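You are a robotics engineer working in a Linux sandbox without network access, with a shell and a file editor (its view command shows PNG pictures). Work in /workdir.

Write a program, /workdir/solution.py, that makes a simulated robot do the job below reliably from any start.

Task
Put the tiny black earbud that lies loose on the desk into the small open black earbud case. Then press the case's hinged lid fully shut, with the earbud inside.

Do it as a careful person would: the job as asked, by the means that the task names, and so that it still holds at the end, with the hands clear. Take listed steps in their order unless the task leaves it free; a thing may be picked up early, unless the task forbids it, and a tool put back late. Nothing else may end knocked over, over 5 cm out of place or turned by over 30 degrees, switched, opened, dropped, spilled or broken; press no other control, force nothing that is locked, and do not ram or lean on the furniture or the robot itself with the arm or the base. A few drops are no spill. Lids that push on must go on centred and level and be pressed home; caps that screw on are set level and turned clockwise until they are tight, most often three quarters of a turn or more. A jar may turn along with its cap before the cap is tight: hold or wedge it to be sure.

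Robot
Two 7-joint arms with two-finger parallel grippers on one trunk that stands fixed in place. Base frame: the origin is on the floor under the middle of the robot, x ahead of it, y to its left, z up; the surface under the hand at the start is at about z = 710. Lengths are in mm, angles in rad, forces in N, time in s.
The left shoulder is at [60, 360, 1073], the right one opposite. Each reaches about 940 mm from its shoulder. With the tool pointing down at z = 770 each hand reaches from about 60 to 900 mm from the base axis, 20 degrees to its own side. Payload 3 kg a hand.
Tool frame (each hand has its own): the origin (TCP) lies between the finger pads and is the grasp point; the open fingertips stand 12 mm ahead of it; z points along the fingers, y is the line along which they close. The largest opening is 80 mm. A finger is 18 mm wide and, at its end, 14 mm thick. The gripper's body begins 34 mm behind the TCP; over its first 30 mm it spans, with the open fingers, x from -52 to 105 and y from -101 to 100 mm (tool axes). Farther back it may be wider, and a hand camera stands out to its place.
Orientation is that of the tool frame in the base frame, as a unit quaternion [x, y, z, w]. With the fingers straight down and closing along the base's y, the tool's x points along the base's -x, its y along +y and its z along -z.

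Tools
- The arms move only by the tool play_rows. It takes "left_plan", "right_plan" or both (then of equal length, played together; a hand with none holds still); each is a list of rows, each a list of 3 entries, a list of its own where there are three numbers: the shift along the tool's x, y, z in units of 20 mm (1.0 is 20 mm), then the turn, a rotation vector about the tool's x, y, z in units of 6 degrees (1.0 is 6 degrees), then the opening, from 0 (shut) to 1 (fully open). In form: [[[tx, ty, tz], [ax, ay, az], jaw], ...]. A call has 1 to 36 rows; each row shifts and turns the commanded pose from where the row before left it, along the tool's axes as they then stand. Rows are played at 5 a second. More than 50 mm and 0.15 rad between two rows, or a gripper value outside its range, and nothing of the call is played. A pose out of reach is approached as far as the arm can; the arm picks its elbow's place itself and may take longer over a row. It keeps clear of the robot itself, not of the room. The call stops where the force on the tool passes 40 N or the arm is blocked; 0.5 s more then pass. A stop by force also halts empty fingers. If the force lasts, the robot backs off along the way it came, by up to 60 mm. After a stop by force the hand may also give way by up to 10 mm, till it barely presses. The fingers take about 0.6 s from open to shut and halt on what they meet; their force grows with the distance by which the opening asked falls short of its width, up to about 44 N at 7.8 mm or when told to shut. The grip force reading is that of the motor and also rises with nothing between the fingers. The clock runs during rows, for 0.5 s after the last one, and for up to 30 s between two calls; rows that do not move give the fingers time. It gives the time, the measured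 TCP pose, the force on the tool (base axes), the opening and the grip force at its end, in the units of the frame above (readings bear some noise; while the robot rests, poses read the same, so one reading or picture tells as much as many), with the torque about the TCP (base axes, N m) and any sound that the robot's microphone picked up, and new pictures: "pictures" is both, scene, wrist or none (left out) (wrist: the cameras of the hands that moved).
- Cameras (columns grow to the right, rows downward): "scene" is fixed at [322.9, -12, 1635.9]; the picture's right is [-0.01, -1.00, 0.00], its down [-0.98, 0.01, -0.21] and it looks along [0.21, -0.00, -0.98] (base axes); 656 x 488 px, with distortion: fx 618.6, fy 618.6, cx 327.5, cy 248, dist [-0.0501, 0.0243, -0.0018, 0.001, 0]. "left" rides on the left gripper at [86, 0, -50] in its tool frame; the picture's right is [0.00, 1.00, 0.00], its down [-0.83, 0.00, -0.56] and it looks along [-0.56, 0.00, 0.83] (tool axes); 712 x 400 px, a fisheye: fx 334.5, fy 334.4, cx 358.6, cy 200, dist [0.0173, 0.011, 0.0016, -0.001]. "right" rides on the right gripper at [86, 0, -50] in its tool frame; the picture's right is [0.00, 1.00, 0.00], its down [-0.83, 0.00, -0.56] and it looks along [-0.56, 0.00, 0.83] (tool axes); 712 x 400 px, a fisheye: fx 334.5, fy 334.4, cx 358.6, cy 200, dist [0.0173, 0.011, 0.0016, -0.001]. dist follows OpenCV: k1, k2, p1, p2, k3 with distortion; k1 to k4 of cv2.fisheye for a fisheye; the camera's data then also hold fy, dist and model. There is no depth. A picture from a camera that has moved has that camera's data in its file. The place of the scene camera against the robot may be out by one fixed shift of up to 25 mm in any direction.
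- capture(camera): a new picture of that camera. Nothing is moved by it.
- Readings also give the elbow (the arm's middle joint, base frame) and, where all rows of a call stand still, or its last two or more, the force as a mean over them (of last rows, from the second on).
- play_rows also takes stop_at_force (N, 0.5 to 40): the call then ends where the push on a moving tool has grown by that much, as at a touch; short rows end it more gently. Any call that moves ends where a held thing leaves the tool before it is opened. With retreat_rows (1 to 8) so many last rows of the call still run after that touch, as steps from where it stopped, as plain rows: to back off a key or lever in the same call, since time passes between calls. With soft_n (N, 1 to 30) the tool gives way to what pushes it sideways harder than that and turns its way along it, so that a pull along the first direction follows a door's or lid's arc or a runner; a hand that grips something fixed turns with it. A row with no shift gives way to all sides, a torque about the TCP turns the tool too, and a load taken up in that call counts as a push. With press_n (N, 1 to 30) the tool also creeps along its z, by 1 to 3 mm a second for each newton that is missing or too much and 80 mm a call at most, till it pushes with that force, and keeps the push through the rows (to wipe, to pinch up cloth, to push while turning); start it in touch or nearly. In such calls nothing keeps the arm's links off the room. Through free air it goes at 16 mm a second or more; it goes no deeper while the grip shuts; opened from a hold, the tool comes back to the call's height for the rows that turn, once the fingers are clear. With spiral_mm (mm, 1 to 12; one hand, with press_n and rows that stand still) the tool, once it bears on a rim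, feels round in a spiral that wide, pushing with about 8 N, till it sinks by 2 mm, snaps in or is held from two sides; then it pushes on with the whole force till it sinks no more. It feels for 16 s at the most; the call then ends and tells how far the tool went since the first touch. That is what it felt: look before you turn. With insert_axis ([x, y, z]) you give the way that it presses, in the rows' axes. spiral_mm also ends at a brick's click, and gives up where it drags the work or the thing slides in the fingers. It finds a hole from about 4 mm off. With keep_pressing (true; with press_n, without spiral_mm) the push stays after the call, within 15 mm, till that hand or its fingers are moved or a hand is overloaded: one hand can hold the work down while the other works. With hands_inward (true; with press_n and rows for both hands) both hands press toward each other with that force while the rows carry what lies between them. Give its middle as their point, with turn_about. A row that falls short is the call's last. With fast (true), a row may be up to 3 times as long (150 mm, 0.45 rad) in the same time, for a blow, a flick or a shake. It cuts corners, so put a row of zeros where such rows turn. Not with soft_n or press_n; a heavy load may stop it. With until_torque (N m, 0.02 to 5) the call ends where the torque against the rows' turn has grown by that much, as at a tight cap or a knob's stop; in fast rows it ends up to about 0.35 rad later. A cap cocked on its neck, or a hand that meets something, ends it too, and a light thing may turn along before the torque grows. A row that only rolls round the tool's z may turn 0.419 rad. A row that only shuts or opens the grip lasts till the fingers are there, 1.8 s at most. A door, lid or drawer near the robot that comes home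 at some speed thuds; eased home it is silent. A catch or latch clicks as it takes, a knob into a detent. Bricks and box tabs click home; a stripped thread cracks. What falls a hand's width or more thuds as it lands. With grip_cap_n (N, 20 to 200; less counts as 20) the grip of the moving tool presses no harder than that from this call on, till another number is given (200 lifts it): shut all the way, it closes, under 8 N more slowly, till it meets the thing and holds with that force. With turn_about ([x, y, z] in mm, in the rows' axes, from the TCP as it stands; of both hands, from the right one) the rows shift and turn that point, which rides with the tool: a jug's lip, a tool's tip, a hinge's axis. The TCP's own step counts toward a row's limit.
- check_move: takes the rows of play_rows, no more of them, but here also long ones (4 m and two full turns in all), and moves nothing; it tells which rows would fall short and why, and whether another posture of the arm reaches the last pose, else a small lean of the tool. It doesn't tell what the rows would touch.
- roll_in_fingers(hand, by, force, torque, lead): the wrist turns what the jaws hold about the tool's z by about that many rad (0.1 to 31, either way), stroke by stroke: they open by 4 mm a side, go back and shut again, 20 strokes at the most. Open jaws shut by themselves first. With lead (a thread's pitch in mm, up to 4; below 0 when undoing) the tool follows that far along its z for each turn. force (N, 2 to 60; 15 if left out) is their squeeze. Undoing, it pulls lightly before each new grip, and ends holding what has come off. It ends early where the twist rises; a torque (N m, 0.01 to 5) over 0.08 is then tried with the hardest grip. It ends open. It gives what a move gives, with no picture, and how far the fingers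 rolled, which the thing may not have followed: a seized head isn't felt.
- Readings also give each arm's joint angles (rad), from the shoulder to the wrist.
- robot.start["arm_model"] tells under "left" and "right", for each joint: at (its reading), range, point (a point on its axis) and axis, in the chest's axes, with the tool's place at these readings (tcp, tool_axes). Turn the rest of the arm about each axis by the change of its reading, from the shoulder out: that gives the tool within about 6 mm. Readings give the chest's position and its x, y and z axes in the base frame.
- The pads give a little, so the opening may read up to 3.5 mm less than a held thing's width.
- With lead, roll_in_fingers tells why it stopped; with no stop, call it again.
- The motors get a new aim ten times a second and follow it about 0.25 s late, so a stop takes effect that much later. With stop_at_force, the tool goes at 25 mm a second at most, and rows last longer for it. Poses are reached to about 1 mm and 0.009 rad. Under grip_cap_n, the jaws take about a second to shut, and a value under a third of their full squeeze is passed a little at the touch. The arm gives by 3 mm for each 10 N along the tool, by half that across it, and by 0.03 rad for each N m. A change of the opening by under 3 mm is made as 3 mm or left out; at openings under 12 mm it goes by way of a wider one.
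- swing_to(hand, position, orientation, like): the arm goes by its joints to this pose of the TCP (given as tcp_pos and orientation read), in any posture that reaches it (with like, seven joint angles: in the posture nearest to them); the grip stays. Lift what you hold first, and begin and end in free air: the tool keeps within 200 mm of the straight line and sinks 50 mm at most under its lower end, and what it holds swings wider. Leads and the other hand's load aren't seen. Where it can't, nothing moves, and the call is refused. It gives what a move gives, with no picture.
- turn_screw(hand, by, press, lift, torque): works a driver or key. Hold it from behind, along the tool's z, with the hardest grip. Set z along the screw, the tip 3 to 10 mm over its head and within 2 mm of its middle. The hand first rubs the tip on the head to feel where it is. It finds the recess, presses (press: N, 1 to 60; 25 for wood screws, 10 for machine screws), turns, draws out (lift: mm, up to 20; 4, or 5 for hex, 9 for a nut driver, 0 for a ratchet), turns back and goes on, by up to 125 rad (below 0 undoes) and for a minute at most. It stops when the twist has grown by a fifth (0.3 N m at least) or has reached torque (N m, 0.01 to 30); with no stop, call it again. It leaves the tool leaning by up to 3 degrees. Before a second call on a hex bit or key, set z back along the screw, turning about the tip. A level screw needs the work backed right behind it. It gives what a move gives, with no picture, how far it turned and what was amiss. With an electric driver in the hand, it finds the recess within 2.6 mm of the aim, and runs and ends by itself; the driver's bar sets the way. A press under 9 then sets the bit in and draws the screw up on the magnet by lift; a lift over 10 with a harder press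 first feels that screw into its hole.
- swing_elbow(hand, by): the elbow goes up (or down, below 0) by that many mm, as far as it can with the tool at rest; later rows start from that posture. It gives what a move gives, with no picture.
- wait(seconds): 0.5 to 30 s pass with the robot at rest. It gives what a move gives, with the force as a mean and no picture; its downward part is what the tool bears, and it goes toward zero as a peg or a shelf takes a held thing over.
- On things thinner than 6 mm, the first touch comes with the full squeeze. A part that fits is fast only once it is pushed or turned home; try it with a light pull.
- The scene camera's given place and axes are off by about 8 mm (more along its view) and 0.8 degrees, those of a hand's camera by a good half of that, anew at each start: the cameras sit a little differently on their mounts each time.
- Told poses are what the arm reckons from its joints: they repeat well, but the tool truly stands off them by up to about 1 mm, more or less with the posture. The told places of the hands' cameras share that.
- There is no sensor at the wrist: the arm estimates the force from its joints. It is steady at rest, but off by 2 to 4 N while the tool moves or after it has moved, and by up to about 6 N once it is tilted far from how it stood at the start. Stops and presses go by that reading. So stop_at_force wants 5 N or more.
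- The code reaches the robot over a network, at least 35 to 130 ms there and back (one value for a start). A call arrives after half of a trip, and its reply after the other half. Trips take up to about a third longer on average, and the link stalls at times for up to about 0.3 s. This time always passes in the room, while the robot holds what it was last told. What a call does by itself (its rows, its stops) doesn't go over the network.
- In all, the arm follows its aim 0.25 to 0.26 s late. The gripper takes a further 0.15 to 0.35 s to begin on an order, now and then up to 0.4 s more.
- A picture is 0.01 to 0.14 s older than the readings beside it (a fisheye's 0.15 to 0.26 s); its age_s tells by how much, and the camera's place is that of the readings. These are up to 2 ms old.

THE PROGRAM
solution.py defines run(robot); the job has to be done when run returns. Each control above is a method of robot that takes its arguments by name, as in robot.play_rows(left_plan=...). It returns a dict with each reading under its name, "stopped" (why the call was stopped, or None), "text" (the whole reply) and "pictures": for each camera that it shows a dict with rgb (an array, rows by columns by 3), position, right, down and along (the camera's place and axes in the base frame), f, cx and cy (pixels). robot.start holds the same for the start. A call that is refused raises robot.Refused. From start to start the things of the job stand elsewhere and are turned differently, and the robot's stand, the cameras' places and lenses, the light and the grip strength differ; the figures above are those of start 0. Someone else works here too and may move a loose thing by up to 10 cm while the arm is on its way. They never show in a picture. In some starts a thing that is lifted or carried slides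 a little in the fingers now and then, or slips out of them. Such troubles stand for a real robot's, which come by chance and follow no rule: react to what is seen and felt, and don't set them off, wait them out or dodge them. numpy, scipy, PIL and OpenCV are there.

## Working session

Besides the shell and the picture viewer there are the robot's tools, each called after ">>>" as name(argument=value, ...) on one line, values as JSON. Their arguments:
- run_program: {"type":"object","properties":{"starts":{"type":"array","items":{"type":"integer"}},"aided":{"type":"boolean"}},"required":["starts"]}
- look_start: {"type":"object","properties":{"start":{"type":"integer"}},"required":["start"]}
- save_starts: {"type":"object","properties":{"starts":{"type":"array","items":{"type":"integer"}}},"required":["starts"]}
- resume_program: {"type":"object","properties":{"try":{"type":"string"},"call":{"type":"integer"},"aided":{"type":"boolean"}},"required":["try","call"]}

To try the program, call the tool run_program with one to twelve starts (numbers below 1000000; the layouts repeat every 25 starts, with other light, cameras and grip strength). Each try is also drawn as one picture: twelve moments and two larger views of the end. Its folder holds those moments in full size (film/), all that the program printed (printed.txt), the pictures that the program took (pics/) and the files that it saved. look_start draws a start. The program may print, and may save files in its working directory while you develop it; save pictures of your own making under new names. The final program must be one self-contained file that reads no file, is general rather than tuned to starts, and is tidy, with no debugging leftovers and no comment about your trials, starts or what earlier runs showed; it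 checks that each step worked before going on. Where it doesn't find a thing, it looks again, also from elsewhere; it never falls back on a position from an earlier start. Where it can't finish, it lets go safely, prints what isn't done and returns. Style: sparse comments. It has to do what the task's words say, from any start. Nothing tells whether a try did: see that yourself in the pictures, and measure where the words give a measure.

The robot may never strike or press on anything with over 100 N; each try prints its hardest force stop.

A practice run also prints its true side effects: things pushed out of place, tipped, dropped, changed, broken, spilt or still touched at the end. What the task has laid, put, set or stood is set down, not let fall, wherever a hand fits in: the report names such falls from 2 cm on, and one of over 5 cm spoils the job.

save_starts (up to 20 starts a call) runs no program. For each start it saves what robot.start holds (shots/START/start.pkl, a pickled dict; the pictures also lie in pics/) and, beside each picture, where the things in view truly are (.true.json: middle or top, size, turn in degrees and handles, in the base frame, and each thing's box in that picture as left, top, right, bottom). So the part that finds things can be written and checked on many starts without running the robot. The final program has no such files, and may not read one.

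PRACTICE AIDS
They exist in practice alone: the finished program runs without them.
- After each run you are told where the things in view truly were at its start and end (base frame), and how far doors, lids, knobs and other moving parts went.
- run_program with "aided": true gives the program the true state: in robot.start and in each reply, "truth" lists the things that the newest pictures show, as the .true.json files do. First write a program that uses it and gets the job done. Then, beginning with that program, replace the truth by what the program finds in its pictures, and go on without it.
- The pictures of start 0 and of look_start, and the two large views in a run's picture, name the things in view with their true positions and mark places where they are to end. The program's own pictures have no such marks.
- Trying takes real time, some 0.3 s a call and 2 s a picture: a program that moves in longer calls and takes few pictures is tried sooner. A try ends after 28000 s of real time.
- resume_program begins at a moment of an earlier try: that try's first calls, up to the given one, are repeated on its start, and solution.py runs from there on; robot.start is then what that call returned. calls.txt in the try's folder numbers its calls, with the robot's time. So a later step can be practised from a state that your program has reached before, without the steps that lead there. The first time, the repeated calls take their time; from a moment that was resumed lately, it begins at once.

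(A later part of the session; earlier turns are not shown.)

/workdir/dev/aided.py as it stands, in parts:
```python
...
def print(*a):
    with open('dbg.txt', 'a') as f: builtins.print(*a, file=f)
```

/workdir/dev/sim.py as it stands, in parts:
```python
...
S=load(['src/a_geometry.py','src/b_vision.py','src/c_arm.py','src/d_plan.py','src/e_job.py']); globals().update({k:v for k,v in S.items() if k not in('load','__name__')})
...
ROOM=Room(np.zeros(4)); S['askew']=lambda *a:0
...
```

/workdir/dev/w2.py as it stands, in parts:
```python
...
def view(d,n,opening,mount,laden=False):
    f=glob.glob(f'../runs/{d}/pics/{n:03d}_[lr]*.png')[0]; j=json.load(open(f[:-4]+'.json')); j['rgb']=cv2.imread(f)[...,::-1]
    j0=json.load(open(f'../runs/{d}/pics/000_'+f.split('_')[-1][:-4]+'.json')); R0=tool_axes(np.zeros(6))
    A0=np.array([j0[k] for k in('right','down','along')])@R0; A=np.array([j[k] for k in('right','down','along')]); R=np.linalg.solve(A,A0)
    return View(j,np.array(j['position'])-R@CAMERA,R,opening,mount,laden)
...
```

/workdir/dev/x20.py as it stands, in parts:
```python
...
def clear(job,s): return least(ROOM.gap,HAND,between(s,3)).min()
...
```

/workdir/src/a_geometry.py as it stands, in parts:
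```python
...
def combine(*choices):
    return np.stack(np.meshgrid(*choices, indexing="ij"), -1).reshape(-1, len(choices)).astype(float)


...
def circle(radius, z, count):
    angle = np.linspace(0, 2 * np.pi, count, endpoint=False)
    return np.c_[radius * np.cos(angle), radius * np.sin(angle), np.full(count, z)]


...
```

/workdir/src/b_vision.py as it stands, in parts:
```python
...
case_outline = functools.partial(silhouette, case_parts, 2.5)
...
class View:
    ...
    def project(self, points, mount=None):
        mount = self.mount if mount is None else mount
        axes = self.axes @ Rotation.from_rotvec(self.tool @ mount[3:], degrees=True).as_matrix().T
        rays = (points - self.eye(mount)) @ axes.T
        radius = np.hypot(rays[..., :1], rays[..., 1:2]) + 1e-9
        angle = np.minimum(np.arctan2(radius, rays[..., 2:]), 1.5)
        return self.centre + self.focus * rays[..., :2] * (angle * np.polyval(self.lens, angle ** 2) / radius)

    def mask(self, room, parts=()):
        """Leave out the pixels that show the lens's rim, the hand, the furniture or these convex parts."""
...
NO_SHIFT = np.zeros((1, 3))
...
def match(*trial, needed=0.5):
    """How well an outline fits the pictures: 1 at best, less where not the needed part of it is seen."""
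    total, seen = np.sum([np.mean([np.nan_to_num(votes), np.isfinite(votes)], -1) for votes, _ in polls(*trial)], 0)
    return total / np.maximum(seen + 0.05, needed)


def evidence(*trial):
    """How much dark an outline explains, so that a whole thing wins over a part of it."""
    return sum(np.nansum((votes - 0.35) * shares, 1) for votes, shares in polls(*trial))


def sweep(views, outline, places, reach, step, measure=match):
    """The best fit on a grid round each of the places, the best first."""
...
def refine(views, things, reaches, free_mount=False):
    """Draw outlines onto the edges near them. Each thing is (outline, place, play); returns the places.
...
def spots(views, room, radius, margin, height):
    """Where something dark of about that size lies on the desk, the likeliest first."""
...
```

```bash
cd /workdir; cat src/e_job.py
```

```text
# ---------------------------------------------------------------- the job

class Job:
    # High above anything that can stand on a desk in front of the robot.
    FIRST_LOOKS = np.array([[420, -150, 1090, 90, 20, 80], [400, -100, 1090, 0, 10, 80], [400, -250, 1090, 45, 10, 80.0]])
    # The spot on the desk, the heading, the distance, the slant and the opening.
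    OVERVIEWS = [([120, 110, 0], 0, 400, 14, 44), ([130, 130, 0], 90, 320, 34, 10), ([170, 220, 0], 10, 300, 50, 60),
                 ([260, 120, 0], 60, 260, 30, 60), ([150, -40, 0], 0, 280, 15, 60), ([60, 150, 0], 130, 260, 15, 60)]

    def __init__(self, robot):
        self.robot = robot
        self.arms = [Arm(robot, "right"), Arm(robot, "left")]
        self.room = self.case = self.home = self.bud = self.grip = self.way_back = None
        self.unsure = {"case", "earbud"}
        self.stowed = self.latched = self.cramped = self.ill_held = self.shallow = self.shaken = False
        self.picks = self.pulls = self.presses = self.regrips = self.false_alarms = 0
        self.glimpse = self.hunch = 0  # signs that the earbud is in the case: from pictures, from where it left the hand

    # Getting about

    def planner(self, arm=None, daring=False):
        return Planner(arm or self.arm, self.room, self.case, self.bud, self.grip, daring, bool(self.unsure), self.shallow)

    def options(self, rank, arm):
        return rank(self.planner(arm)) or [(cost + 100, *rest) for cost, *rest in rank(self.planner(arm, daring=True))]

    def offers(self, rank, extra=lambda arm: 0):
        """Each hand that has strokes for a step, with them, the best first."""
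        offers = [(arm, self.options(rank, arm)) for arm in self.arms if arm is self.arm or self.grip is None]
        return sorted((offer for offer in offers if offer[1]),
                      key=lambda offer: offer[1][0][0] + 8 * (offer[0] is not self.arm) + extra(offer[0]))

    def go(self, ranked):
        """Travel to the start of the best stroke that has a route; returns its entry, or None."""
        planner = self.planner()
        for entry in ranked:
            length = span(self.arm.pose, entry[1][0])
            routes = [(0, entry[1][:1])] if length < 12 else []
            for count, fair in ((0, 0), (2500, 1.7), (25000, 4)):
                if not routes or min(route[0] for route in routes) > fair * (length + 60):
                    routes += filter(None, [planner.route(entry[1], count)])
            if routes:
                self.way_back = None
                self.arm.move(*min(routes, key=lambda route: route[0])[1], step=22)
                return entry
        return None

    def park(self):
        offsets = combine([0], [0], (0, -110, -220), range(-180, 180, 45), (0, -20, 20), [0])
        if not self.go(self.planner().rank(self.arm.home + offsets[:, None], span(0, offsets) / 25)):
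            raise OutOfReach("no safe way to draw the hand back")

    def approach(self, what, thing, rank, offers=None):
        """Hover at the start of a stroke and make sure that the thing is still there; returns the entry's rest."""
        for arm, ranked in self.offers(rank) if offers is None else offers:
            if arm is not self.arm:
                self.park()
                self.arm = arm
                if not arm.calibrated:
                    self.calibrate()
                ranked = self.options(rank, arm)
            if entry := self.go(ranked):
                stroke = shifted(entry[1], np.broadcast_to(self.confirm(thing), entry[1][:, :3].shape))
                self.arm.move(stroke[0])
                self.way_back = stroke[0]
                return stroke, *entry[2:]
        raise OutOfReach(f"no safe way to {what}")

    # Looking

    def look(self):
        self.arm.rest()
        picture = self.robot.capture(camera=self.arm.side)["pictures"][self.arm.side]
        return View(picture, *self.arm.measured(), self.arm.read("width"), self.arm.mount, self.grip is not None)

    def tour(self, outlooks):
        """A view from each of the outlooks that the hand can get to."""
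        for *outlook, opening in outlooks:
            if self.go(self.planner().looks(*outlook, opening if self.grip is None else self.grip[1])):
                yield self.look()

    def overviews(self):
        return [(to_world(np.array(spot, float), self.room.corner), yaw + self.room.corner[3], *rest)
                for spot, yaw, *rest in self.OVERVIEWS]

    def find_desk(self):
        for arm in self.arms:
            arm.move(arm.home, step=35)
        views = []
        for pose, yaws in zip(self.FIRST_LOOKS, ([0], [0], range(-24, 25, 3))):
            self.arm.move(pose, step=35)
            views.append(self.look().mask(None))
            corner = sweep(views, desk_outline, combine(range(200, 800, 140), (-230, -90, 50), [DESK], yaws), 70, 5)[0]
            if match(views, desk_outline, corner, NO_SHIFT, 5)[0] > 0.65:
                self.room = Room(corner)
                return
        raise Retry("the desk is not in view")

    def calibrate(self):
        views, score, corner = [], 0, None
        for view in self.tour(self.overviews()):
            views.append(view)
            if len(views) > 1:
                score, corner = calibrate(views, self.room)
            if score > 0.82:
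                break
        if score < 0.6:
            raise Retry("the pictures don't fit the desk")
        if not any(arm.calibrated for arm in self.arms):
            self.room.corner = corner
        self.arm.calibrated = True
        self.search(views)

    def search(self, views):
        if "case" in self.unsure:
            # The lower the lid, the more the case looks like itself turned round.
            yaws = self.case[3] + np.arange(-75, 76, 15) if self.stowed else range(0, 360, 15)
            score, case = find_case(views, self.room, yaws, [0] if self.latched else range(0, 101, 20))
            if score < 0.7:
                return
            case[4] = np.clip(case[4], 0, LID_OPEN)
            self.case, self.home = case, case.copy() if self.home is None else self.home
            self.unsure.remove("case")
        if "earbud" in self.unsure:
            score, bud = find_bud(views, self.room, self.case)
            if score > 0.7:
                self.bud, self.hunch, self.glimpse = bud, 0, 0
                self.unsure.remove("earbud")
            elif self.picks:
                self.glimpse = max(self.glimpse, filled(views[-1], self.case))
                if self.hunch == 1 and self.glimpse > 0.6:
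                    self.stowed, self.unsure = True, set()

    def survey(self):
        """Look for what may have moved: first where it was, then all over the desk."""
        last, yaw = self.case if "case" in self.unsure or self.bud is None else self.bud, self.arm.pose[3]
        if self.bud is None and self.grip is None and self.picks:
            yaw = self.case[3] + 90 + np.clip(wrap(yaw - self.case[3] - 90), -90, 90)  # not from behind the lid
        near = [] if last is None else [(last[:3], yaw, 190, 17, 60), (last[:3], yaw + 80, 230, 17, 60)]
        for view in self.tour(near + self.overviews()):
            self.search([view])
            if not self.unsure:
                return
        if self.unsure == {"earbud"} and self.glimpse + self.hunch > 0.64:  # it lies nowhere else
            self.stowed, self.unsure = True, set()
        else:
            raise Retry(f"the {min(self.unsure)} is nowhere to be seen")

    def confirm(self, thing):
        """The slight shift by which the thing's place is corrected."""
        outline, place = (case_outline, self.case) if thing == "case" else (bud_outline, self.bud)
        score, rival, shift = slip(self.look().mask(self.room), outline, place)
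        if score < 0.45 - 0.1 * self.false_alarms or rival > 0.17 + 0.1 * self.false_alarms:
            self.false_alarms += 1
            raise Retry(f"the {thing} is not seen where it was")
        self.false_alarms = 0
        place[:3] += shift
        return shift

    # Handling

    def lower(self, goal, short):
        """Go down gently; a touch up to that far short of the goal counts as arriving."""
        try:
            self.arm.move(goal, stop_at_force=9)
        except Retry:
            if self.arm.pose[2] > goal[2] + short:
                raise

    def pull(self, worker, needed=True):
        """Draw the case into the open, with one finger in it."""
        if self.pulls > 5:
            raise OutOfReach("drawing the case out makes no room")
        rank = functools.partial(Planner.pulls, worker=worker, home=self.home, needed=needed)
        (_, hook, end, way_out), case = self.approach("draw the case out", "case", rank)
        self.lower(hook, 1)
        self.way_back, self.pulls = None, self.pulls + 1
        self.arm.move(end, way_out)
        self.case = case
        self.unsure.add("case")

    def pick(self, offers):
        (hover, goal), = self.approach("grip the earbud", "earbud", Planner.picks, offers)
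        self.lower(goal, 2)
        width = self.arm.squeeze()
        if not 9 < width < 23:
            raise Retry("the earbud is not between the fingers")
        self.grip, self.bud, self.picks = (goal[4], round(width)), None, self.picks + 1
        self.arm.move(opened(hover, width))
        self.ill_held = width > 19 or self.picks < 3 and askew(self.look(), goal[4]) > 0.6

    def fetch(self):
        """Pick the earbud up, once the same hand can get at the case."""
        cramped, self.cramped = self.cramped, False
        roomy = {arm: not cramped and self.planner(arm).workable(12) for arm in self.arms}
        offers = self.offers(Planner.picks, lambda arm: 60 * (not roomy[arm]))
        worker = offers[0][0] if offers else self.arm
        if roomy[worker] if offers else bud_gap(self.case[:3], self.bud) > 130:
            return self.pick(offers)
        try:
            self.pull(worker, needed=cramped or not offers or not self.planner(worker).workable(TIGHT))
        except OutOfReach:
            self.pick([offer for offer in self.offers(Planner.picks) if self.planner(offer[0]).workable(GRAZING)])

    def set_down(self, goal, short):
        self.lower(goal, short)
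        if self.arm.read("width") < 8:
            raise Retry("nothing is between the fingers")
        self.arm.release(max(self.arm.read("width"), goal[5] - 2) + RELEASE)
        return self.arm.pose[5]

    def insert(self, offers):
        (hover, goal), = self.approach("put the earbud in", "case", Planner.inserts, offers)
        self.ill_held = self.shallow = True  # if it meets the rim: grip anew, and don't go as deep again
        opening = self.set_down(goal, self.case[2] + CASE_RIM - 6 + tip_drop(goal[4]) - goal[2])
        self.grip, self.shallow, self.hunch, self.unsure = None, False, 1, {"case", "earbud"}
        self.arm.move(opened(hover, opening))

    def lay_down(self):
        """Set the earbud back on the desk; returns whether there was a way to."""
        if entry := self.go(self.planner().lays()):
            self.way_back, goal = entry[1]
            opening = self.set_down(goal, 10)
            self.grip, self.bud, self.unsure = None, np.r_[goal[:2], DESK, goal[3]], {"case", "earbud"}
            self.arm.move(opened(self.way_back, opening))
        return bool(entry)

    def deliver(self):
        """Put the earbud in, or lay it down where a better grip can be had."""
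        offers = self.offers(Planner.inserts)
        cost = offers[0][1][0][0] if offers else BARRED
        poor = self.ill_held or cost > self.planner().prospects()[PITCHES > -30].min() + REGRIP * self.picks
        if poor and self.picks < 5 and self.lay_down():
            return
        try:
            self.insert(offers)
        except OutOfReach:
            self.cramped = True
            if not self.lay_down():
                raise

    def feel(self, pose):
        """Come down on a surface expected at this pose; returns how much higher it lies."""
        self.arm.move(raised(pose, 3), step=4, hold=2)
        unloaded = self.arm.read("ft_force")[2]
        for depth in np.arange(0, 5, 0.8):
            self.arm.move(raised(pose, -depth), step=1.5, hold=2)
            rise = self.arm.read("tcp_pos")[2] - pose[2]
            if rise + depth > 1 and self.arm.read("ft_force")[2] - unloaded > 2.5:
                return rise
        raise Retry("the finger did not meet the lid")

    def shut(self):
        stroke, = self.approach("shut the lid", "case", Planner.shuts)
        self.arm.clicked = False
        if self.case[4] > UPRIGHT:
            arc = riding(stroke[0], self.case, LEANING)
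            arc = raised(arc, self.feel(arc[0]))
            arc[:, 2] -= np.interp(np.linspace(self.case[4], LEANING, len(arc)), [55, 68, 78], [0.8, 1.5, 2.6])
            self.arm.move(arc[0], hold=2)
            self.arm.move(*arc, step=2)
            self.case[4] = LEANING
        else:
            arc = riding(stroke[0], self.case, 0)
            self.presses += 1
            self.arm.move(raised(arc[0], 3), *raised(arc, -1), raised(arc[-1], -1.5 - self.presses), step=3, hold=2)
            self.latched, self.case[4] = self.case[4] == 0, 0  # a lid that was home already makes no sound
        self.arm.move(stroke[-1])
        self.latched |= self.arm.clicked
        self.unsure.add("case")

    def close(self):
        if self.presses > 4:
            raise OutOfReach("the lid does not stay down")
        try:
            self.shut()
        except OutOfReach:
            if self.case[4] < 85:
                raise
            self.pull(self.arm)

    def carry(self, rank):
        (_, grip, *carry, way_out), = self.approach("put the case back", "case", functools.partial(rank, home=self.home))
        self.lower(grip, 2)
        if self.arm.squeeze() < 25:
            raise Retry("the case is not between the fingers")
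        self.way_back = None
        self.arm.move(*carry[:-1])
        self.set_down(opened(carry[-1], min(grip[5] - 3, 77)), 12)
        self.case[:4] = np.r_[to_world(to_local(self.case[:3], grip), carry[-1]), self.case[3] + carry[-1][3] - grip[3]]
        self.unsure.add("case")
        self.arm.move(way_out)

    def put_back(self):
        try:
            self.carry(Planner.returns)
        except OutOfReach:
            if self.regrips > 1:
                raise
            self.regrips += 1
            self.carry(Planner.regrips)

    def recover(self):
        """Let go of anything but a well held earbud, back out, and trust no place."""
        self.shaken, way_back, self.way_back = False, self.way_back, None
        self.arm.rest()
        width = self.arm.read("width")
        if self.arm.squeezing and (self.grip is None or width < 8):
            self.grip, self.hunch = None, 0.15 * (np.linalg.norm(self.arm.pose[:2] - self.case[:2]) < 45)
            self.arm.release(min(width + 10, 80))
        if self.grip is None or not self.ill_held:
            self.unsure |= {"case"} if self.stowed or self.grip else {"case", "earbud"}
        if way_back is None:
            way_back = dipping(self.arm.pose[None], max(DESK + 48 - self.arm.pose[2], 0))[0, 0]
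        self.arm.move(opened(way_back, self.arm.pose[5]))

    # What comes next

    def left_to_do(self):
        astray = self.case is not None and stray(self.case, self.home) > 0.86
        steps = [(not self.stowed, "the earbud is not in the case", self.fetch if self.grip is None else self.deliver),
                 (not self.latched or self.case[4] > 20, "the lid is not shut", self.close),
                 (astray, "the case is out of its place", self.put_back)]
        return [step[1:] for step in steps if step[0]]

    def next_step(self):
        needs = [(self.shaken, self.recover), (self.room is None, self.find_desk),
                 (not self.arm.calibrated, self.calibrate), (self.unsure, self.survey)]
        return next(iter([step for needed, step in needs if needed] + [step for _, step in self.left_to_do()]), None)

    def work(self):
        patience = 70
        while patience > 0 and (step := self.next_step()):
            patience -= 1
            try:
                step()
            except Retry as trouble:
                print(f"Trying again: {trouble}.")
                self.shaken, self.cramped = True, isinstance(trouble, OutOfReach)
                patience -= 8 if self.cramped else 1

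    def leave(self):
        """Set down whatever is held and clear the hand."""
        for _ in range(3):
            try:
                if self.shaken:
                    self.recover()
                if self.grip is None or self.lay_down():
                    return self.room and self.park()
            except Retry:
                self.shaken = True
        print("Not done: the hand is not drawn back.")


def run(robot):
    job = Job(robot)
    job.work()
    job.leave()
    lacking = [text for text, _ in job.left_to_do()]
    print(f"Not done: {'; '.join(lacking)}." if lacking else "Done: the earbud is in the case and the lid is shut.")
```

```bash
cd /workdir/dev; cat sim.py; echo ------; cat mc.py; echo -----; cat mf.py; echo ------; cat tr.py; echo -----; cat w2.py; echo ----; cat inside.py; cat build.sh
```

```text
"""Offline run of the job on a kinematic stand-in: python sim.py 0 1 2 ..."""
from fake import *
import itertools
OFF={0:(0,0),1:(0,0),2:(-50,-50),3:(0,50),4:(50,-50),5:(300,0),6:(0,50),7:(0,50),8:(50,0),9:(-100,0),10:(-50,0),11:(0,0),12:(-50,-50),13:(-50,50),14:(-250,-50),15:(-100,-100),16:(100,0),17:(-200,0),18:(0,50),19:(-200,100),20:(0,50),21:(-200,0),22:(-50,50),23:(0,0),24:(0,-50)}
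S=load(['src/a_geometry.py','src/b_vision.py','src/c_arm.py','src/d_plan.py','src/e_job.py']); globals().update({k:v for k,v in S.items() if k not in('load','__name__')})
np.set_printoptions(suppress=True,precision=1,linewidth=200)
ROOM=Room(np.zeros(4)); S['askew']=lambda *a:0
class Bot(Fake):
    def play_rows(s,left_plan=None,right_plan=None,**kw):
        h='left' if left_plan else 'right'; a=s.arms[h]; p,R=s.pose[h]; q=np.array([s.state[h+'_joint angles']],float)
        for t,w,jaw in left_plan or right_plan:
            assert np.linalg.norm(t)*20<=50 and np.radians(np.linalg.norm(w)*6)<=.15,(t,w)
            s.rows+=1; p=p+R@t*20; R=R@Rot.from_rotvec(np.array(w)*6,degrees=True).as_matrix()
            for _ in range(12):
                tcp,ax,P,A=a.chain(q); J=np.concatenate([np.cross(A,tcp-P)/1000,A],-1)[:,0].T
                e=np.r_[(p-tcp[0])/1000,Rot.from_matrix(R@ax[0].T).as_rotvec()]
                if np.abs(e).max()<1e-4: break
                d=J.T@np.linalg.solve(J@J.T+1e-4*np.eye(6),e); q=q+d/max(np.abs(d).max()/0.15,1)
            s.margin=min(s.margin,np.minimum(q-a.limits[:,0],a.limits[:,1]-q).min())
            width=jaw*80 or (s.held if s.job.arm.squeezing else 0); s.state[h+'_width']=width
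            s.trace.append((h,np.r_[p,np.degrees(np.arctan2(-R[0,1],R[1,1])),np.degrees(np.arctan2(R[2,0],-R[2,2])),width],s.job.grip is not None))
        s.pose[h]=p,R; s.state.update({h+'_tcp_pos':p,h+'_orientation':Rot.from_matrix(R).as_quat(),h+'_joint angles':q[0]})
        return dict(s.reply(),text='heard: click' if s.job.case is not None and s.job.case[4]<=UPRIGHT else '')
class Sim(Job):
    def find_desk(s):
        for arm in s.arms: arm.move(arm.home,step=35)
        s.arm.move(s.FIRST_LOOKS[0],step=35); s.room=ROOM
    def calibrate(s):
        if not s.arm.calibrated:
            list(itertools.islice(s.tour(s.overviews()),2)); s.arm.calibrated=True; s.search(None)
    def look(s): return None
    def search(s,views):
        if s.bud is not None and s.picks: s.bud[3]=s.bud[3]
        if s.case is None: s.case,s.bud=s.truth; s.home=s.case.copy() if s.first is None else s.first
        if s.hunch==1: s.stowed=True
        s.unsure=set()
    def confirm(s,thing): return np.zeros(3)
    def feel(s,pose): return 0.
    def lay_down(s): s.notes.append('LAY'); return Job.lay_down(s)
    def approach(s,what,thing,*a):
        s.robot.held=35 if 'back' in what else 15
        r=Job.approach(s,what,thing,*a); g=r[0][1]; name=what.split()[0]
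        room=least(s.room.gap,HAND,between(r[0],5)).min()
        s.notes.append('%s%s[p%.0f r%.0f%s]'%(name,'L'*(s.arm.side=='left'),g[4],room,' fall%.0f tilt%.0f ac%.0f y%.0f'%(placed(held_bud(s.grip[0]),g)[:,2].min()-s.case[2]-CASE_FLOOR,g[4]-s.grip[0],to_local(placed(held_bud(s.grip[0]),g).mean(0),s.case)[1],wrap(g[3]-s.case[3])) if what=='put the earbud in' else ' o%.0f d%.0f'%(g[5],wrap(g[3]-s.bud[3],90)) if name=='grip' else ' %.0fmm'%np.linalg.norm(r[0][2,:2]-g[:2]) if name=='draw' else ''))
        return r
def make(n):
    st,T=layout(n); r=Bot(S,st,T); job=r.job=Sim(r); job.notes=[]; job.first=None; ROOM.corner=np.array([442.5+OFF[n%25][0],-92.5+OFF[n%25][1],710,0.])
    c,b=T['earbud case'],T['earbud']; job.truth=np.array([*c['centre'][:2],710,c['yaw'],100.]),np.array([*b['centre'][:2],710,b['yaw']],float); return r,job
def report(n,r,job):
    t=time.time(); job.work(); job.leave(); P=np.array([p for h,p,_ in r.trace]); Z=[p[2]-710 for _,p,l in r.trace if l]
    print(n,'FAIL' if job.left_to_do() else 'ok','room %.0f'%least(ROOM.gap,HAND,P).min(),'j %.2f'%r.margin,'rows',r.rows,'laden',len(Z),'z%.0f'%max(Z or [0]),'stray %.2f'%stray(job.case,job.home),'t%.0f'%(time.time()-t),*job.notes,flush=True)
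if __name__=='__main__':
    for n in map(int,sys.argv[1:]): report(n,*make(n))
------
"""Offline runs with the case (or earbud) nudged at random: python mc.py seed0 seed1 [bud]"""
from sim import *
import io,contextlib,traceback
_shut=Job.shut
def shut(s):
    up=s.case[4]>UPRIGHT; _shut(s)
    if up: s.case[:2]+=heading(s.case[3]+90)*s.rng.uniform(2,13); s.case[3]+=s.rng.normal()*7
Job.shut=shut
for seed in (range(int(sys.argv[1]),int(sys.argv[2])) if ',' not in sys.argv[1] else map(int,filter(None,sys.argv[1].split(',')))):
    rng=np.random.default_rng(seed); n=seed%25; r,job=make(n); job.rng=rng; case,bud=job.truth; job.first=case.copy(); S['RANDOM']=np.random.default_rng(0)
    thing=bud if 'bud' in sys.argv else case; t0=thing.copy()
    while True:
        thing[:2]=t0[:2]+heading(rng.uniform(0,360))*rng.uniform(45,100); thing[3]=t0[3]+rng.uniform(-25,25); R=38 if thing is case else 12
        if ROOM.from_edge(thing[:3])>R and ROOM.mat_gap(thing[:3]+[0,0,1])>R-10 and ROOM.gap(thing[None,:3]+[0,0,15])[0]>R and np.linalg.norm(case[:2]-bud[:2])>55: break
    print('seed',seed,(thing[:2]-ROOM.corner[:2]+[442.5,-92.5]).round(),'%.0f'%thing[3],end=' | ')
    out=io.StringIO()
    try:
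        with contextlib.redirect_stdout(out): report(n,r,job)
    except Exception: print(traceback.format_exc()[-600:])
    L=out.getvalue().splitlines(); print(L[-1] if L else '',*sorted(set(l[14:] for l in L[:-1])),flush=True)
-----
"""First-step feasibility with the case nudged at random: python mf.py seed0 seed1"""
from sim import *
def setup(seed):
    rng=np.random.default_rng(seed); n=seed%25; r,job=make(n); case,bud=job.truth; job.first=case.copy(); S['RANDOM']=np.random.default_rng(0); t0=case.copy()
    while True:
        case[:2]=t0[:2]+heading(rng.uniform(0,360))*rng.uniform(45,100); case[3]=t0[3]+rng.uniform(-25,25); R=38
        if ROOM.from_edge(case[:3])>R and ROOM.mat_gap(case[:3]+[0,0,1])>R-10 and ROOM.gap(case[None,:3]+[0,0,15])[0]>R and np.linalg.norm(case[:2]-bud[:2])>55: break
    return n,r,job
if __name__=='__main__':
  for seed in range(int(sys.argv[1]),int(sys.argv[2])):
    n,r,job=setup(seed); case=job.truth[0]
    loc=to_local(case[:3],ROOM.corner)
    if ROOM.sky(case[None])[0]>40 and case[0]<880: print(seed,'open',flush=True); continue
    job.find_desk(); job.calibrate(); t=time.time()
    ok=''
    if any(job.planner(a).workable(TIGHT) for a in job.arms): ok='work'
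    else:
        for a in job.arms:
            for d in (False,True):
                if not ok and job.planner(a,daring=d).pulls(job.arm,job.home,True): ok='pull'+'D'*d
    print(seed,ok or 'NONE',loc[:2].round(),'%.0f'%wrap(case[3]),'x%.0f'%case[0],'t%.0f'%(time.time()-t),flush=True)
------
"""Track the case through a run's pictures: python tr.py RUN_DIR [last]"""
from w2 import *
d=sys.argv[1]; n=int(d.split('start')[1])%25; last=int(sys.argv[2]) if len(sys.argv)>2 else 999
ROOM.corner=np.array([442.5+OFF[n][0],-92.5+OFF[n][1],710,0.])
fs=[os.path.basename(f) for f in sorted(glob.glob(f'../runs/{d}/pics/*.png')) if 'scene' not in f][2:]
M={}
for side,skip in (('right',1),('left',0)):
    ns=[int(f[:3]) for f in fs if side in f][skip:]
    best=(0,np.zeros(6))
    for a,b in list(zip(ns,ns[1:]))[:3]:
        m=np.zeros(6); s,c=S['calibrate']([view(d,a,44,m),view(d,b,10,m)],ROOM)
        if s>best[0]: best=s,m
        if s>.75: break
    M[side]=best[1]
for f in fs[1:]:
    k=int(f[:3])
    if k>last: break
    v=view(d,k,60,M[f[4:-4]]); R=v.tool; s,c=find_case([v],ROOM,range(0,360,15),range(0,101,20))
    print(f[:5],'tcp',v.tcp.round(),'y%.0f p%.0f'%(np.degrees(np.arctan2(-R[0,1],R[1,1])),np.degrees(np.arctan2(R[2,0],-R[2,2]))),'%.2f'%s,c[[0,1,3,4]].round() if s>.55 else '',flush=True)
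-----
from sim import *
import glob,json,cv2,os
def view(d,n,opening,mount,laden=False):
    f=glob.glob(f'../runs/{d}/pics/{n:03d}_[lr]*.png')[0]; j=json.load(open(f[:-4]+'.json')); j['rgb']=cv2.imread(f)[...,::-1]
    j0=json.load(open(f'../runs/{d}/pics/000_'+f.split('_')[-1][:-4]+'.json')); R0=tool_axes(np.zeros(6))
    A0=np.array([j0[k] for k in('right','down','along')])@R0; A=np.array([j[k] for k in('right','down','along')]); R=np.linalg.solve(A,A0)
    return View(j,np.array(j['position'])-R@CAMERA,R,opening,mount,laden)
if __name__=='__main__':
    d='045_start416'; m=np.zeros(6); ROOM.corner=np.array([542.5,-92.5,710,0])
    s,c=S['calibrate']([view(d,10,44,m),view(d,14,10,m)],ROOM); print(s,c,m); ROOM.corner=c
    print('first',find_case([view(d,10,44,m),view(d,14,10,m)],ROOM,range(0,360,15),[100]),'truth 628 112 -113')
    for n in (36,60,84,106,127): print(n,'askew %.2f'%S['askew'] (view(d,n,15,m,True),-18) if 0 else '', '%.2f'%askew(view(d,n,15,m,True),-18))
    s,case=find_case([view(d,114,60,m)],ROOM,range(0,360,15),[100]); print(s,case, find_case([view(d,117,60,m)],ROOM,range(0,360,15),[100]))
    print('131',slip(view(d,131,15,m,True).mask(ROOM),case_outline,case))
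    t=np.array([599,30,710,-111,100.]); print('235 vs end truth',slip(view(d,235,15,m,True).mask(ROOM),case_outline,t))
    st,co=insert_strokes(-18,15); k=(st[:,1,3]==90)&(st[:,1,4]==-24); print(st[k][np.argmin(co[k])],co[k].min())
----
"""For each run: the two wrist pictures round the first lid stroke, and the last. python dev/inside.py 030"""
import sys,glob,cv2,numpy as np,os
ims=[]
for d in sorted(glob.glob(f'/workdir/runs/{sys.argv[1]}_*')):
    fs=[f for f in sorted(glob.glob(d+'/pics/*.png')) if 'scene' not in f and int(os.path.basename(f)[:3])]
    n=np.array([int(os.path.basename(f)[:3]) for f in fs]); k=int(np.argmax(np.diff(n)))
    for f in fs[k-1],fs[-1]:
        im=cv2.imread(f)[130:270,285:435].copy(); im=(255*(im/255)**.55).astype(np.uint8); im=cv2.resize(im,None,fx=1.4,fy=1.4,interpolation=cv2.INTER_CUBIC)
        cv2.putText(im,d.split('start')[-1]+' '+os.path.basename(f)[:3],(4,16),0,.5,(0,0,255),1); ims.append(im)
c=8; ims+=[0*ims[0]]*(-len(ims)%c)
cv2.imwrite('/workdir/dev_a.png',np.vstack([np.hstack(ims[i:i+c]) for i in range(0,len(ims),c)]))
#!/bin/bash
cd /workdir
case $1 in
 aided) cat src/a_geometry.py src/c_arm.py src/d_plan.py src/e_job.py dev/aided.py > solution.py;;
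 rec) cat src/a_geometry.py src/b_vision.py src/c_arm.py src/d_plan.py src/e_job.py dev/rec.py > solution.py;;
 inject) cat src/a_geometry.py src/b_vision.py src/c_arm.py src/d_plan.py src/e_job.py dev/rec.py dev/inject.py > solution.py;;
 final) cat src/a_geometry.py src/b_vision.py src/c_arm.py src/d_plan.py src/e_job.py > solution.py;;
esac
wc -l solution.py
```

```bash
cd /workdir; sed -n 155,180p src/d_plan.py; cd dev; export OMP_NUM_THREADS=1; python inside.py 047; cat ../runs/047_start510/printed.txt; python tr.py 047_start510 60
```

```text
def trailed(case, along, pulls, count=12):
    """The places that the case passes while a finger inside draws it along; it swings in behind the finger."""
    places, step = [np.tile(case, (len(pulls), 1))], pulls * (1 - 6 / np.linalg.norm(pulls, axis=1, keepdims=True)) / count
    for _ in range(count):
        place = places[-1].copy()
        lever = along[:, None] * heading(place[:, 3])
        place[:, 3] += np.degrees(lever[:, 0] * step[:, 1] - lever[:, 1] * step[:, 0]) / (along ** 2 + 44 ** 2)
        place[:, :2] += lever + step - along[:, None] * heading(place[:, 3])
        places.append(place)
    return np.array(places)


# ---------------------------------------------------------------- planning

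def cheapest(graph):
    """The nodes on the cheapest way from the first to the last, or None."""
    before = sparse.csgraph.dijkstra(graph, indices=0, return_predecessors=True)[1]
    chain = [len(before) - 1]
    while chain[-1] > 0:
        chain.append(before[chain[-1]])
    return np.array(chain[::-1]) if chain[-1] == 0 else None


def shunned(poses, faults):
Trying again: the case is not seen where it was.
Trying again: the case is not seen where it was.
Trying again: the case is not seen where it was.
Trying again: the case is nowhere to be seen.
Trying again: the case is nowhere to be seen.
Trying again: the case is nowhere to be seen.
Trying again: the case is nowhere to be seen.
Trying again: the case is nowhere to be seen.
Trying again: the case is nowhere to be seen.
Trying again: the case is nowhere to be seen.
Trying again: the case is nowhere to be seen.
Trying again: the case is nowhere to be seen.
Trying again: the case is nowhere to be seen.
Trying again: the case is nowhere to be seen.
Trying again: the case is nowhere to be seen.
Trying again: the case is not seen where it was.
Trying again: the case is nowhere to be seen.
Trying again: the case is nowhere to be seen.
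Trying again: the case is nowhere to be seen.
Not done: the lid is not shut; the case is out of its place.
010_r tcp [ 482.   18. 1023.] y0 p20 0.95 [426.  31. 327.  99.]
014_r tcp [525. -55. 926.] y90 p0 0.94 [425.  32. 326. 101.]
018_r tcp [515. -63. 756.] y48 p-18 0.82 [425.  32. 326.  96.]
025_r tcp [515. -63. 755.] y48 p-18 0.45 
029_r tcp [421.  24. 757.] y57 p-18 0.68 [426.  31. 326.  99.]
037_r tcp [406.   1. 814.] y57 p-8 0.80 [459.  81. 147. 102.]
041_r tcp [398.  57. 853.] y137 p32 0.94 [426.  30. 326. 101.]
045_r tcp [ 480.   15. 1022.] y-0 p20 0.95 [426.  31. 326.  99.]
049_r tcp [523. -58. 926.] y90 p0 0.94 [425.  31. 327. 101.]
053_r tcp [404.  98. 853.] y10 p-26 0.92 [426.  30. 326. 102.]
057_r tcp [615. -42. 869.] y60 p-6 0.85 [425.  31. 327. 101.]
```

View /workdir/dev_a.png

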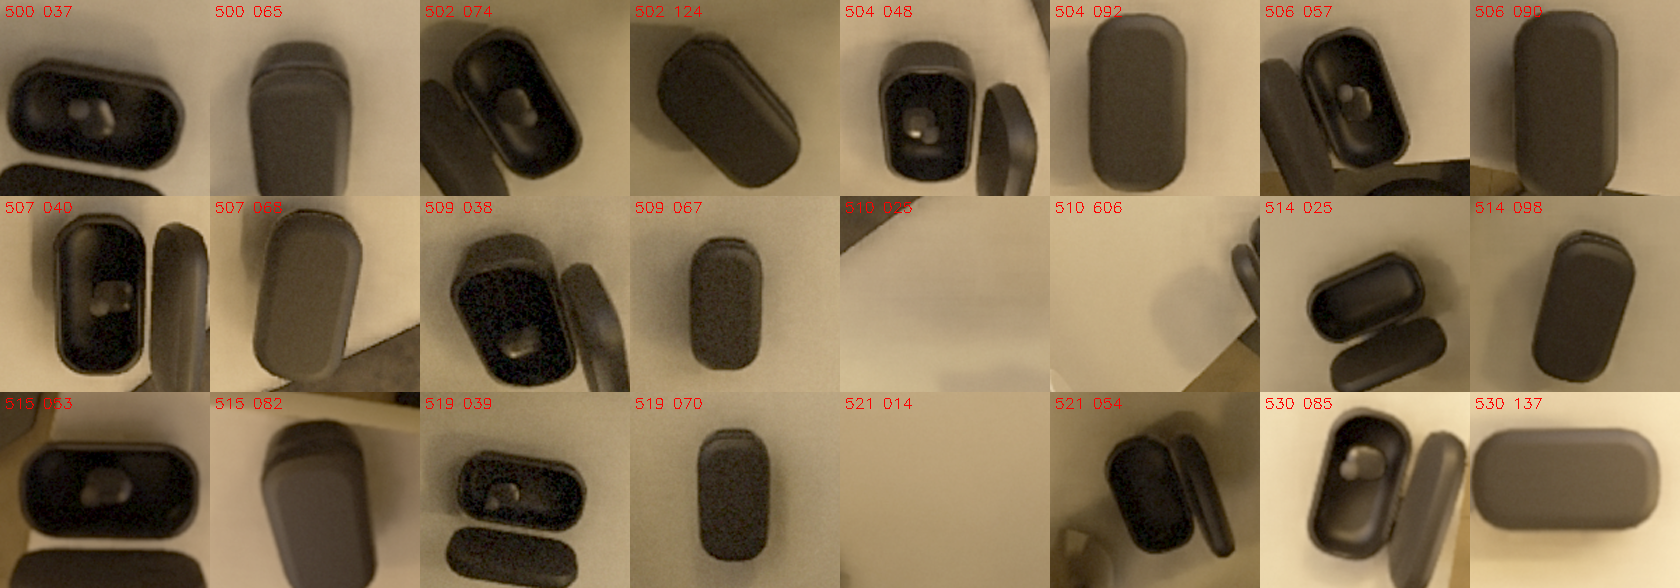

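```bash
cd /workdir/dev; export OMP_NUM_THREADS=1; cat > y1.py <<'E'
from w2 import *
d='047_start510'; m=np.zeros(6); ROOM.corner=np.array([392.5,-92.5,710,0])
s,c=S['calibrate']([view(d,10,44,m),view(d,14,10,m)],ROOM); print(s,c,m); ROOM.corner=c
v=view(d,37,60,m).mask(ROOM)
print('spots',spots([v],ROOM,32,22,14))
t=np.array([426,31,710,326,100.]); w=np.array([459,81,710,147,102.])
im=cv2.imread(glob.glob(f'../runs/{d}/pics/037_r*.png')[0]); im=cv2.resize(im,None,fx=2,fy=2,interpolation=cv2.INTER_CUBIC)
im[~cv2.resize(v.clear.astype(np.uint8),None,fx=2,fy=2,interpolation=cv2.INTER_NEAREST).astype(bool)]//=2
for p,col in((t,(0,255,0)),(w,(0,0,255))):
    p=refine([v],[(case_outline,p,[5,5,0,8,10])],(8,4,1,.7))[0]
    print(p,match([v],case_outline,p,NO_SHIFT,1,needed=.75),evidence([v],case_outline,p,NO_SHIFT,1))
    for q in v.project(case_outline(v,p)[0](p)): cv2.circle(im,tuple((q*2+.5).astype(int)),1,col,-1)
cv2.imwrite('../dev_a.png',im)
E
python y1.py; ls ../runs/047_start514/pics | tr '\n' ' '
```

```text
0.86219466 [393.4 -93.8 710.    0. ] [-5.9  0.2  3.9  0.1  0.3 -0.3]
spots [array([ 636.4, -114.8,  714. ]), array([ 495.4, -114.8,  714. ]), array([462.4,  92.2, 710. ]), array([426.4,  32.2, 710. ]), array([660.4,  35.2, 710. ]), array([735.4, 209.2, 710. ])]
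[425.7  30.7 710.  325.9 101.6] [0.9] [2197.7]
[458.7  81.4 710.  147.  101.7] [0.8] [852.3]
000_left.json 000_left.png 000_right.json 000_right.png 000_scene.json 000_scene.png 006_right.json 006_right.png 010_right.json 010_right.png 014_right.json 014_right.png 018_right.json 018_right.png 025_right.json 025_right.png 029_right.json 029_right.png 043_right.json 043_right.png 047_right.json 047_right.png 051_right.json 051_right.png 058_right.json 058_right.png 062_right.json 062_right.png 070_right.json 070_right.png 074_right.json 074_right.png 087_right.json 087_right.png 091_right.json 091_right.png 098_right.json 098_right.png 
```

View /workdir/dev_a.png

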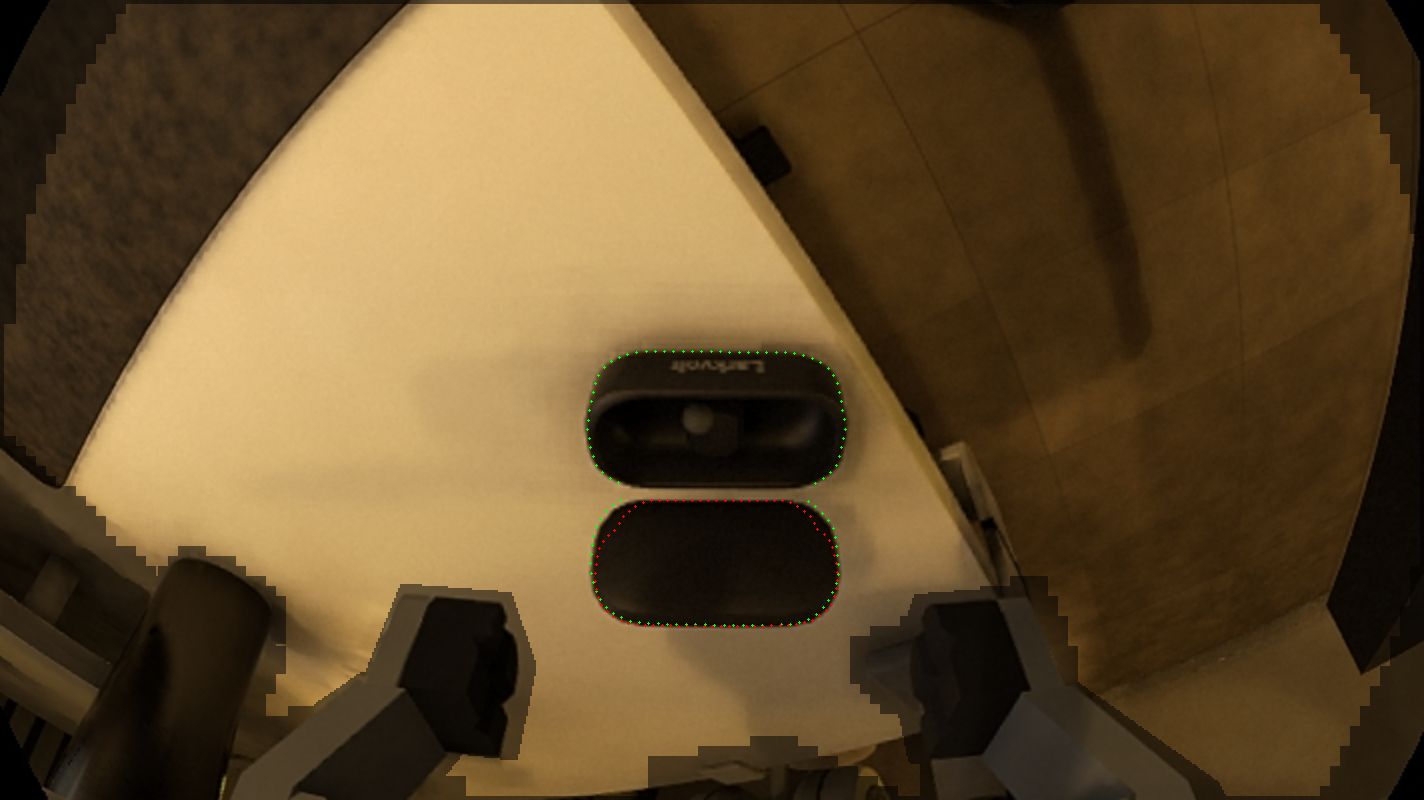

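```bash
cd /workdir; cp -r src src_bak10; cd dev; export OMP_NUM_THREADS=1; cat fake.py | head -40; (timeout 3000 python mc.py 1000 1060 > /tmp/mc_v7.txt 2>&1 &) ; cat > y2.py <<'E'
from w2 import *
d='047_start510'; m=np.zeros(6); ROOM.corner=np.array([392.5,-92.5,710,0])
s,c=S['calibrate']([view(d,10,44,m),view(d,14,10,m)],ROOM); ROOM.corner=c
v=view(d,37,60,m).mask(ROOM)
t=time.time(); sp=spots([v],ROOM,32,22,14); print('spots',time.time()-t)
for seed in sp:
    t=time.time(); ps=sweep([v],case_outline,[np.r_[seed,w] for w in combine(range(0,360,15),range(0,101,20))],28,4,evidence); t1=time.time()
    ps=[refine([v],[(case_outline,p,[5,5,0,8,10])],(8,4,1,.7))[0] for p in ps[:10]]
    print(seed,'%.1f %.1f'%(t1-t,time.time()-t1),[('%.0f %.2f'%(evidence([v],case_outline,p,NO_SHIFT,1)[0],match([v],case_outline,p,NO_SHIFT,1,needed=.75)[0])) for p in ps])
E
python y2.py
```

```text
"""Kinematic stand-in for the robot, to test planning offline."""
import itertools, sys, pickle, json, time, numpy as np
from scipy.spatial.transform import Rotation as Rot
def load(parts):
    ns = {'__name__': 'sol'}
    exec(compile(''.join(open('/workdir/' + p).read() for p in parts), 'sol', 'exec'), ns)
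    return ns
def layout(s):
    T = {}
    for c in ['left', 'right', 'scene']:
        for t in json.load(open(f'/workdir/shots/{s}/pics/000_{c}.true.json'))['things']: T[t['name']] = t
    if 'microphone' not in T:
        o = {9: (-100, 0)}.get(s % 25)
        if o: T['microphone'] = dict(name='microphone', centre=np.array([564 + o[0], 124 + o[1], 860]))
    return pickle.load(open(f'/workdir/shots/{s}/start.pkl', 'rb')), T
class Fake:
    class Refused(Exception): pass
    def __init__(s, S, start, T):
        s.start = dict(start, truth=list(T.values())); s.T = T; s.S = S; s.state = dict(start); s.arms = {h: S['Arm'](s, h) for h in ('left', 'right')}
        s.pose = {h: s.arms[h].measured() for h in s.arms}; s.held = None; s.rows = 0; s.trace = []; s.margin = 9
    def reply(s): return dict(s.state, text='', stopped=None, truth=list(s.T.values()), pictures={c: None for c in ('left', 'right', 'scene')})
    def wait(s, seconds): return s.reply()
    def capture(s, camera): return s.reply()
    def play_rows(s, left_plan=None, right_plan=None, **kw):
        h = 'left' if left_plan else 'right'; a = s.arms[h]; p, R = s.pose[h]; q = np.array([s.state[h + '_joint angles']], float)
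        for t, w, jaw in left_plan or right_plan:
            assert np.linalg.norm(t) * 20 <= 50 and np.radians(np.linalg.norm(w) * 6) <= .15, (t, w)
            s.rows += 1; p0, R0 = p, R
            p = p + R @ t * 20; R = R @ Rot.from_rotvec(np.array(w) * 6, degrees=True).as_matrix()
            for _ in range(3):
                tcp, ax, P, A = a.chain(q); J = np.concatenate([np.cross(A, tcp - P) / 1000, A], -1)[:, 0].T
                q = q + np.linalg.pinv(J) @ np.r_[(p - tcp[0]) / 1000, Rot.from_matrix(R @ ax[0].T).as_rotvec()]
            s.margin = min(s.margin, np.minimum(q - a.limits[:, 0], a.limits[:, 1] - q).min())
            c, e = s.T['earbud case'], s.T['earbud']; width = jaw * 80
            if jaw > 0: s.held = None
            elif 'grip_cap_n' in kw and s.held is None and s.T['earbud case lid']['now'] > 2:
                s.held = e; e['centre'] = np.array(e['centre']) - R[:, 1] * ((np.array(e['centre']) - p) @ R[:, 1])
            if s.held is not None:
                t = s.held; t['centre'] = p + R @ R0.T @ (t['centre'] - p0); t['yaw'] += np.degrees(Rot.from_matrix(R @ R0.T).as_rotvec()[2]); width = 17
            s.state[h + '_width'] = width
spots 0.08416152000427246
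[ 636.4 -114.8  714. ] 0.7 0.2 ['-10 0.19', '-50 0.19', '-102 0.28', '-25 0.35', '150 0.26', '65 0.20', '-51 0.13', '-26 0.35', '172 0.27', '-12 0.21']
[ 495.4 -114.8  714. ] 0.6 0.3 ['8 0.18', '23 0.19', '-166 0.21', '-71 0.19', '-139 0.22', '-88 0.22', '-317 0.09', '-157 0.15', '-77 0.20', '-124 0.17']
[462.4  92.2 710. ] 0.7 0.3 ['849 0.80', '841 0.79', '691 0.69', '743 0.71', '588 0.66', '587 0.66', '743 0.71', '847 0.66', '835 0.66', '886 0.68']
[426.4  32.2 710. ] 0.7 0.3 ['2197 0.94', '2196 0.94', '2195 0.94', '2196 0.94', '2196 0.94', '2195 0.94', '2197 0.94', '2196 0.94', '366 0.41', '2195 0.94']
[660.4  35.2 710. ] 0.7 0.2 ['-180 0.09', '-173 0.09', '-195 0.10', '-113 0.06', '-92 0.05', '-101 0.09', '-98 0.10', '-67 0.07', '-98 0.09', '-422 0.07']
[735.4 209.2 710. ] 0.6 0.1 ['-28 0.03', '-42 0.01', '-23 0.03', '-18 0.03', '-53 0.01', '-19 0.02', '-28 0.03', '-36 0.01', '-14 0.00', '-16 0.00']
```

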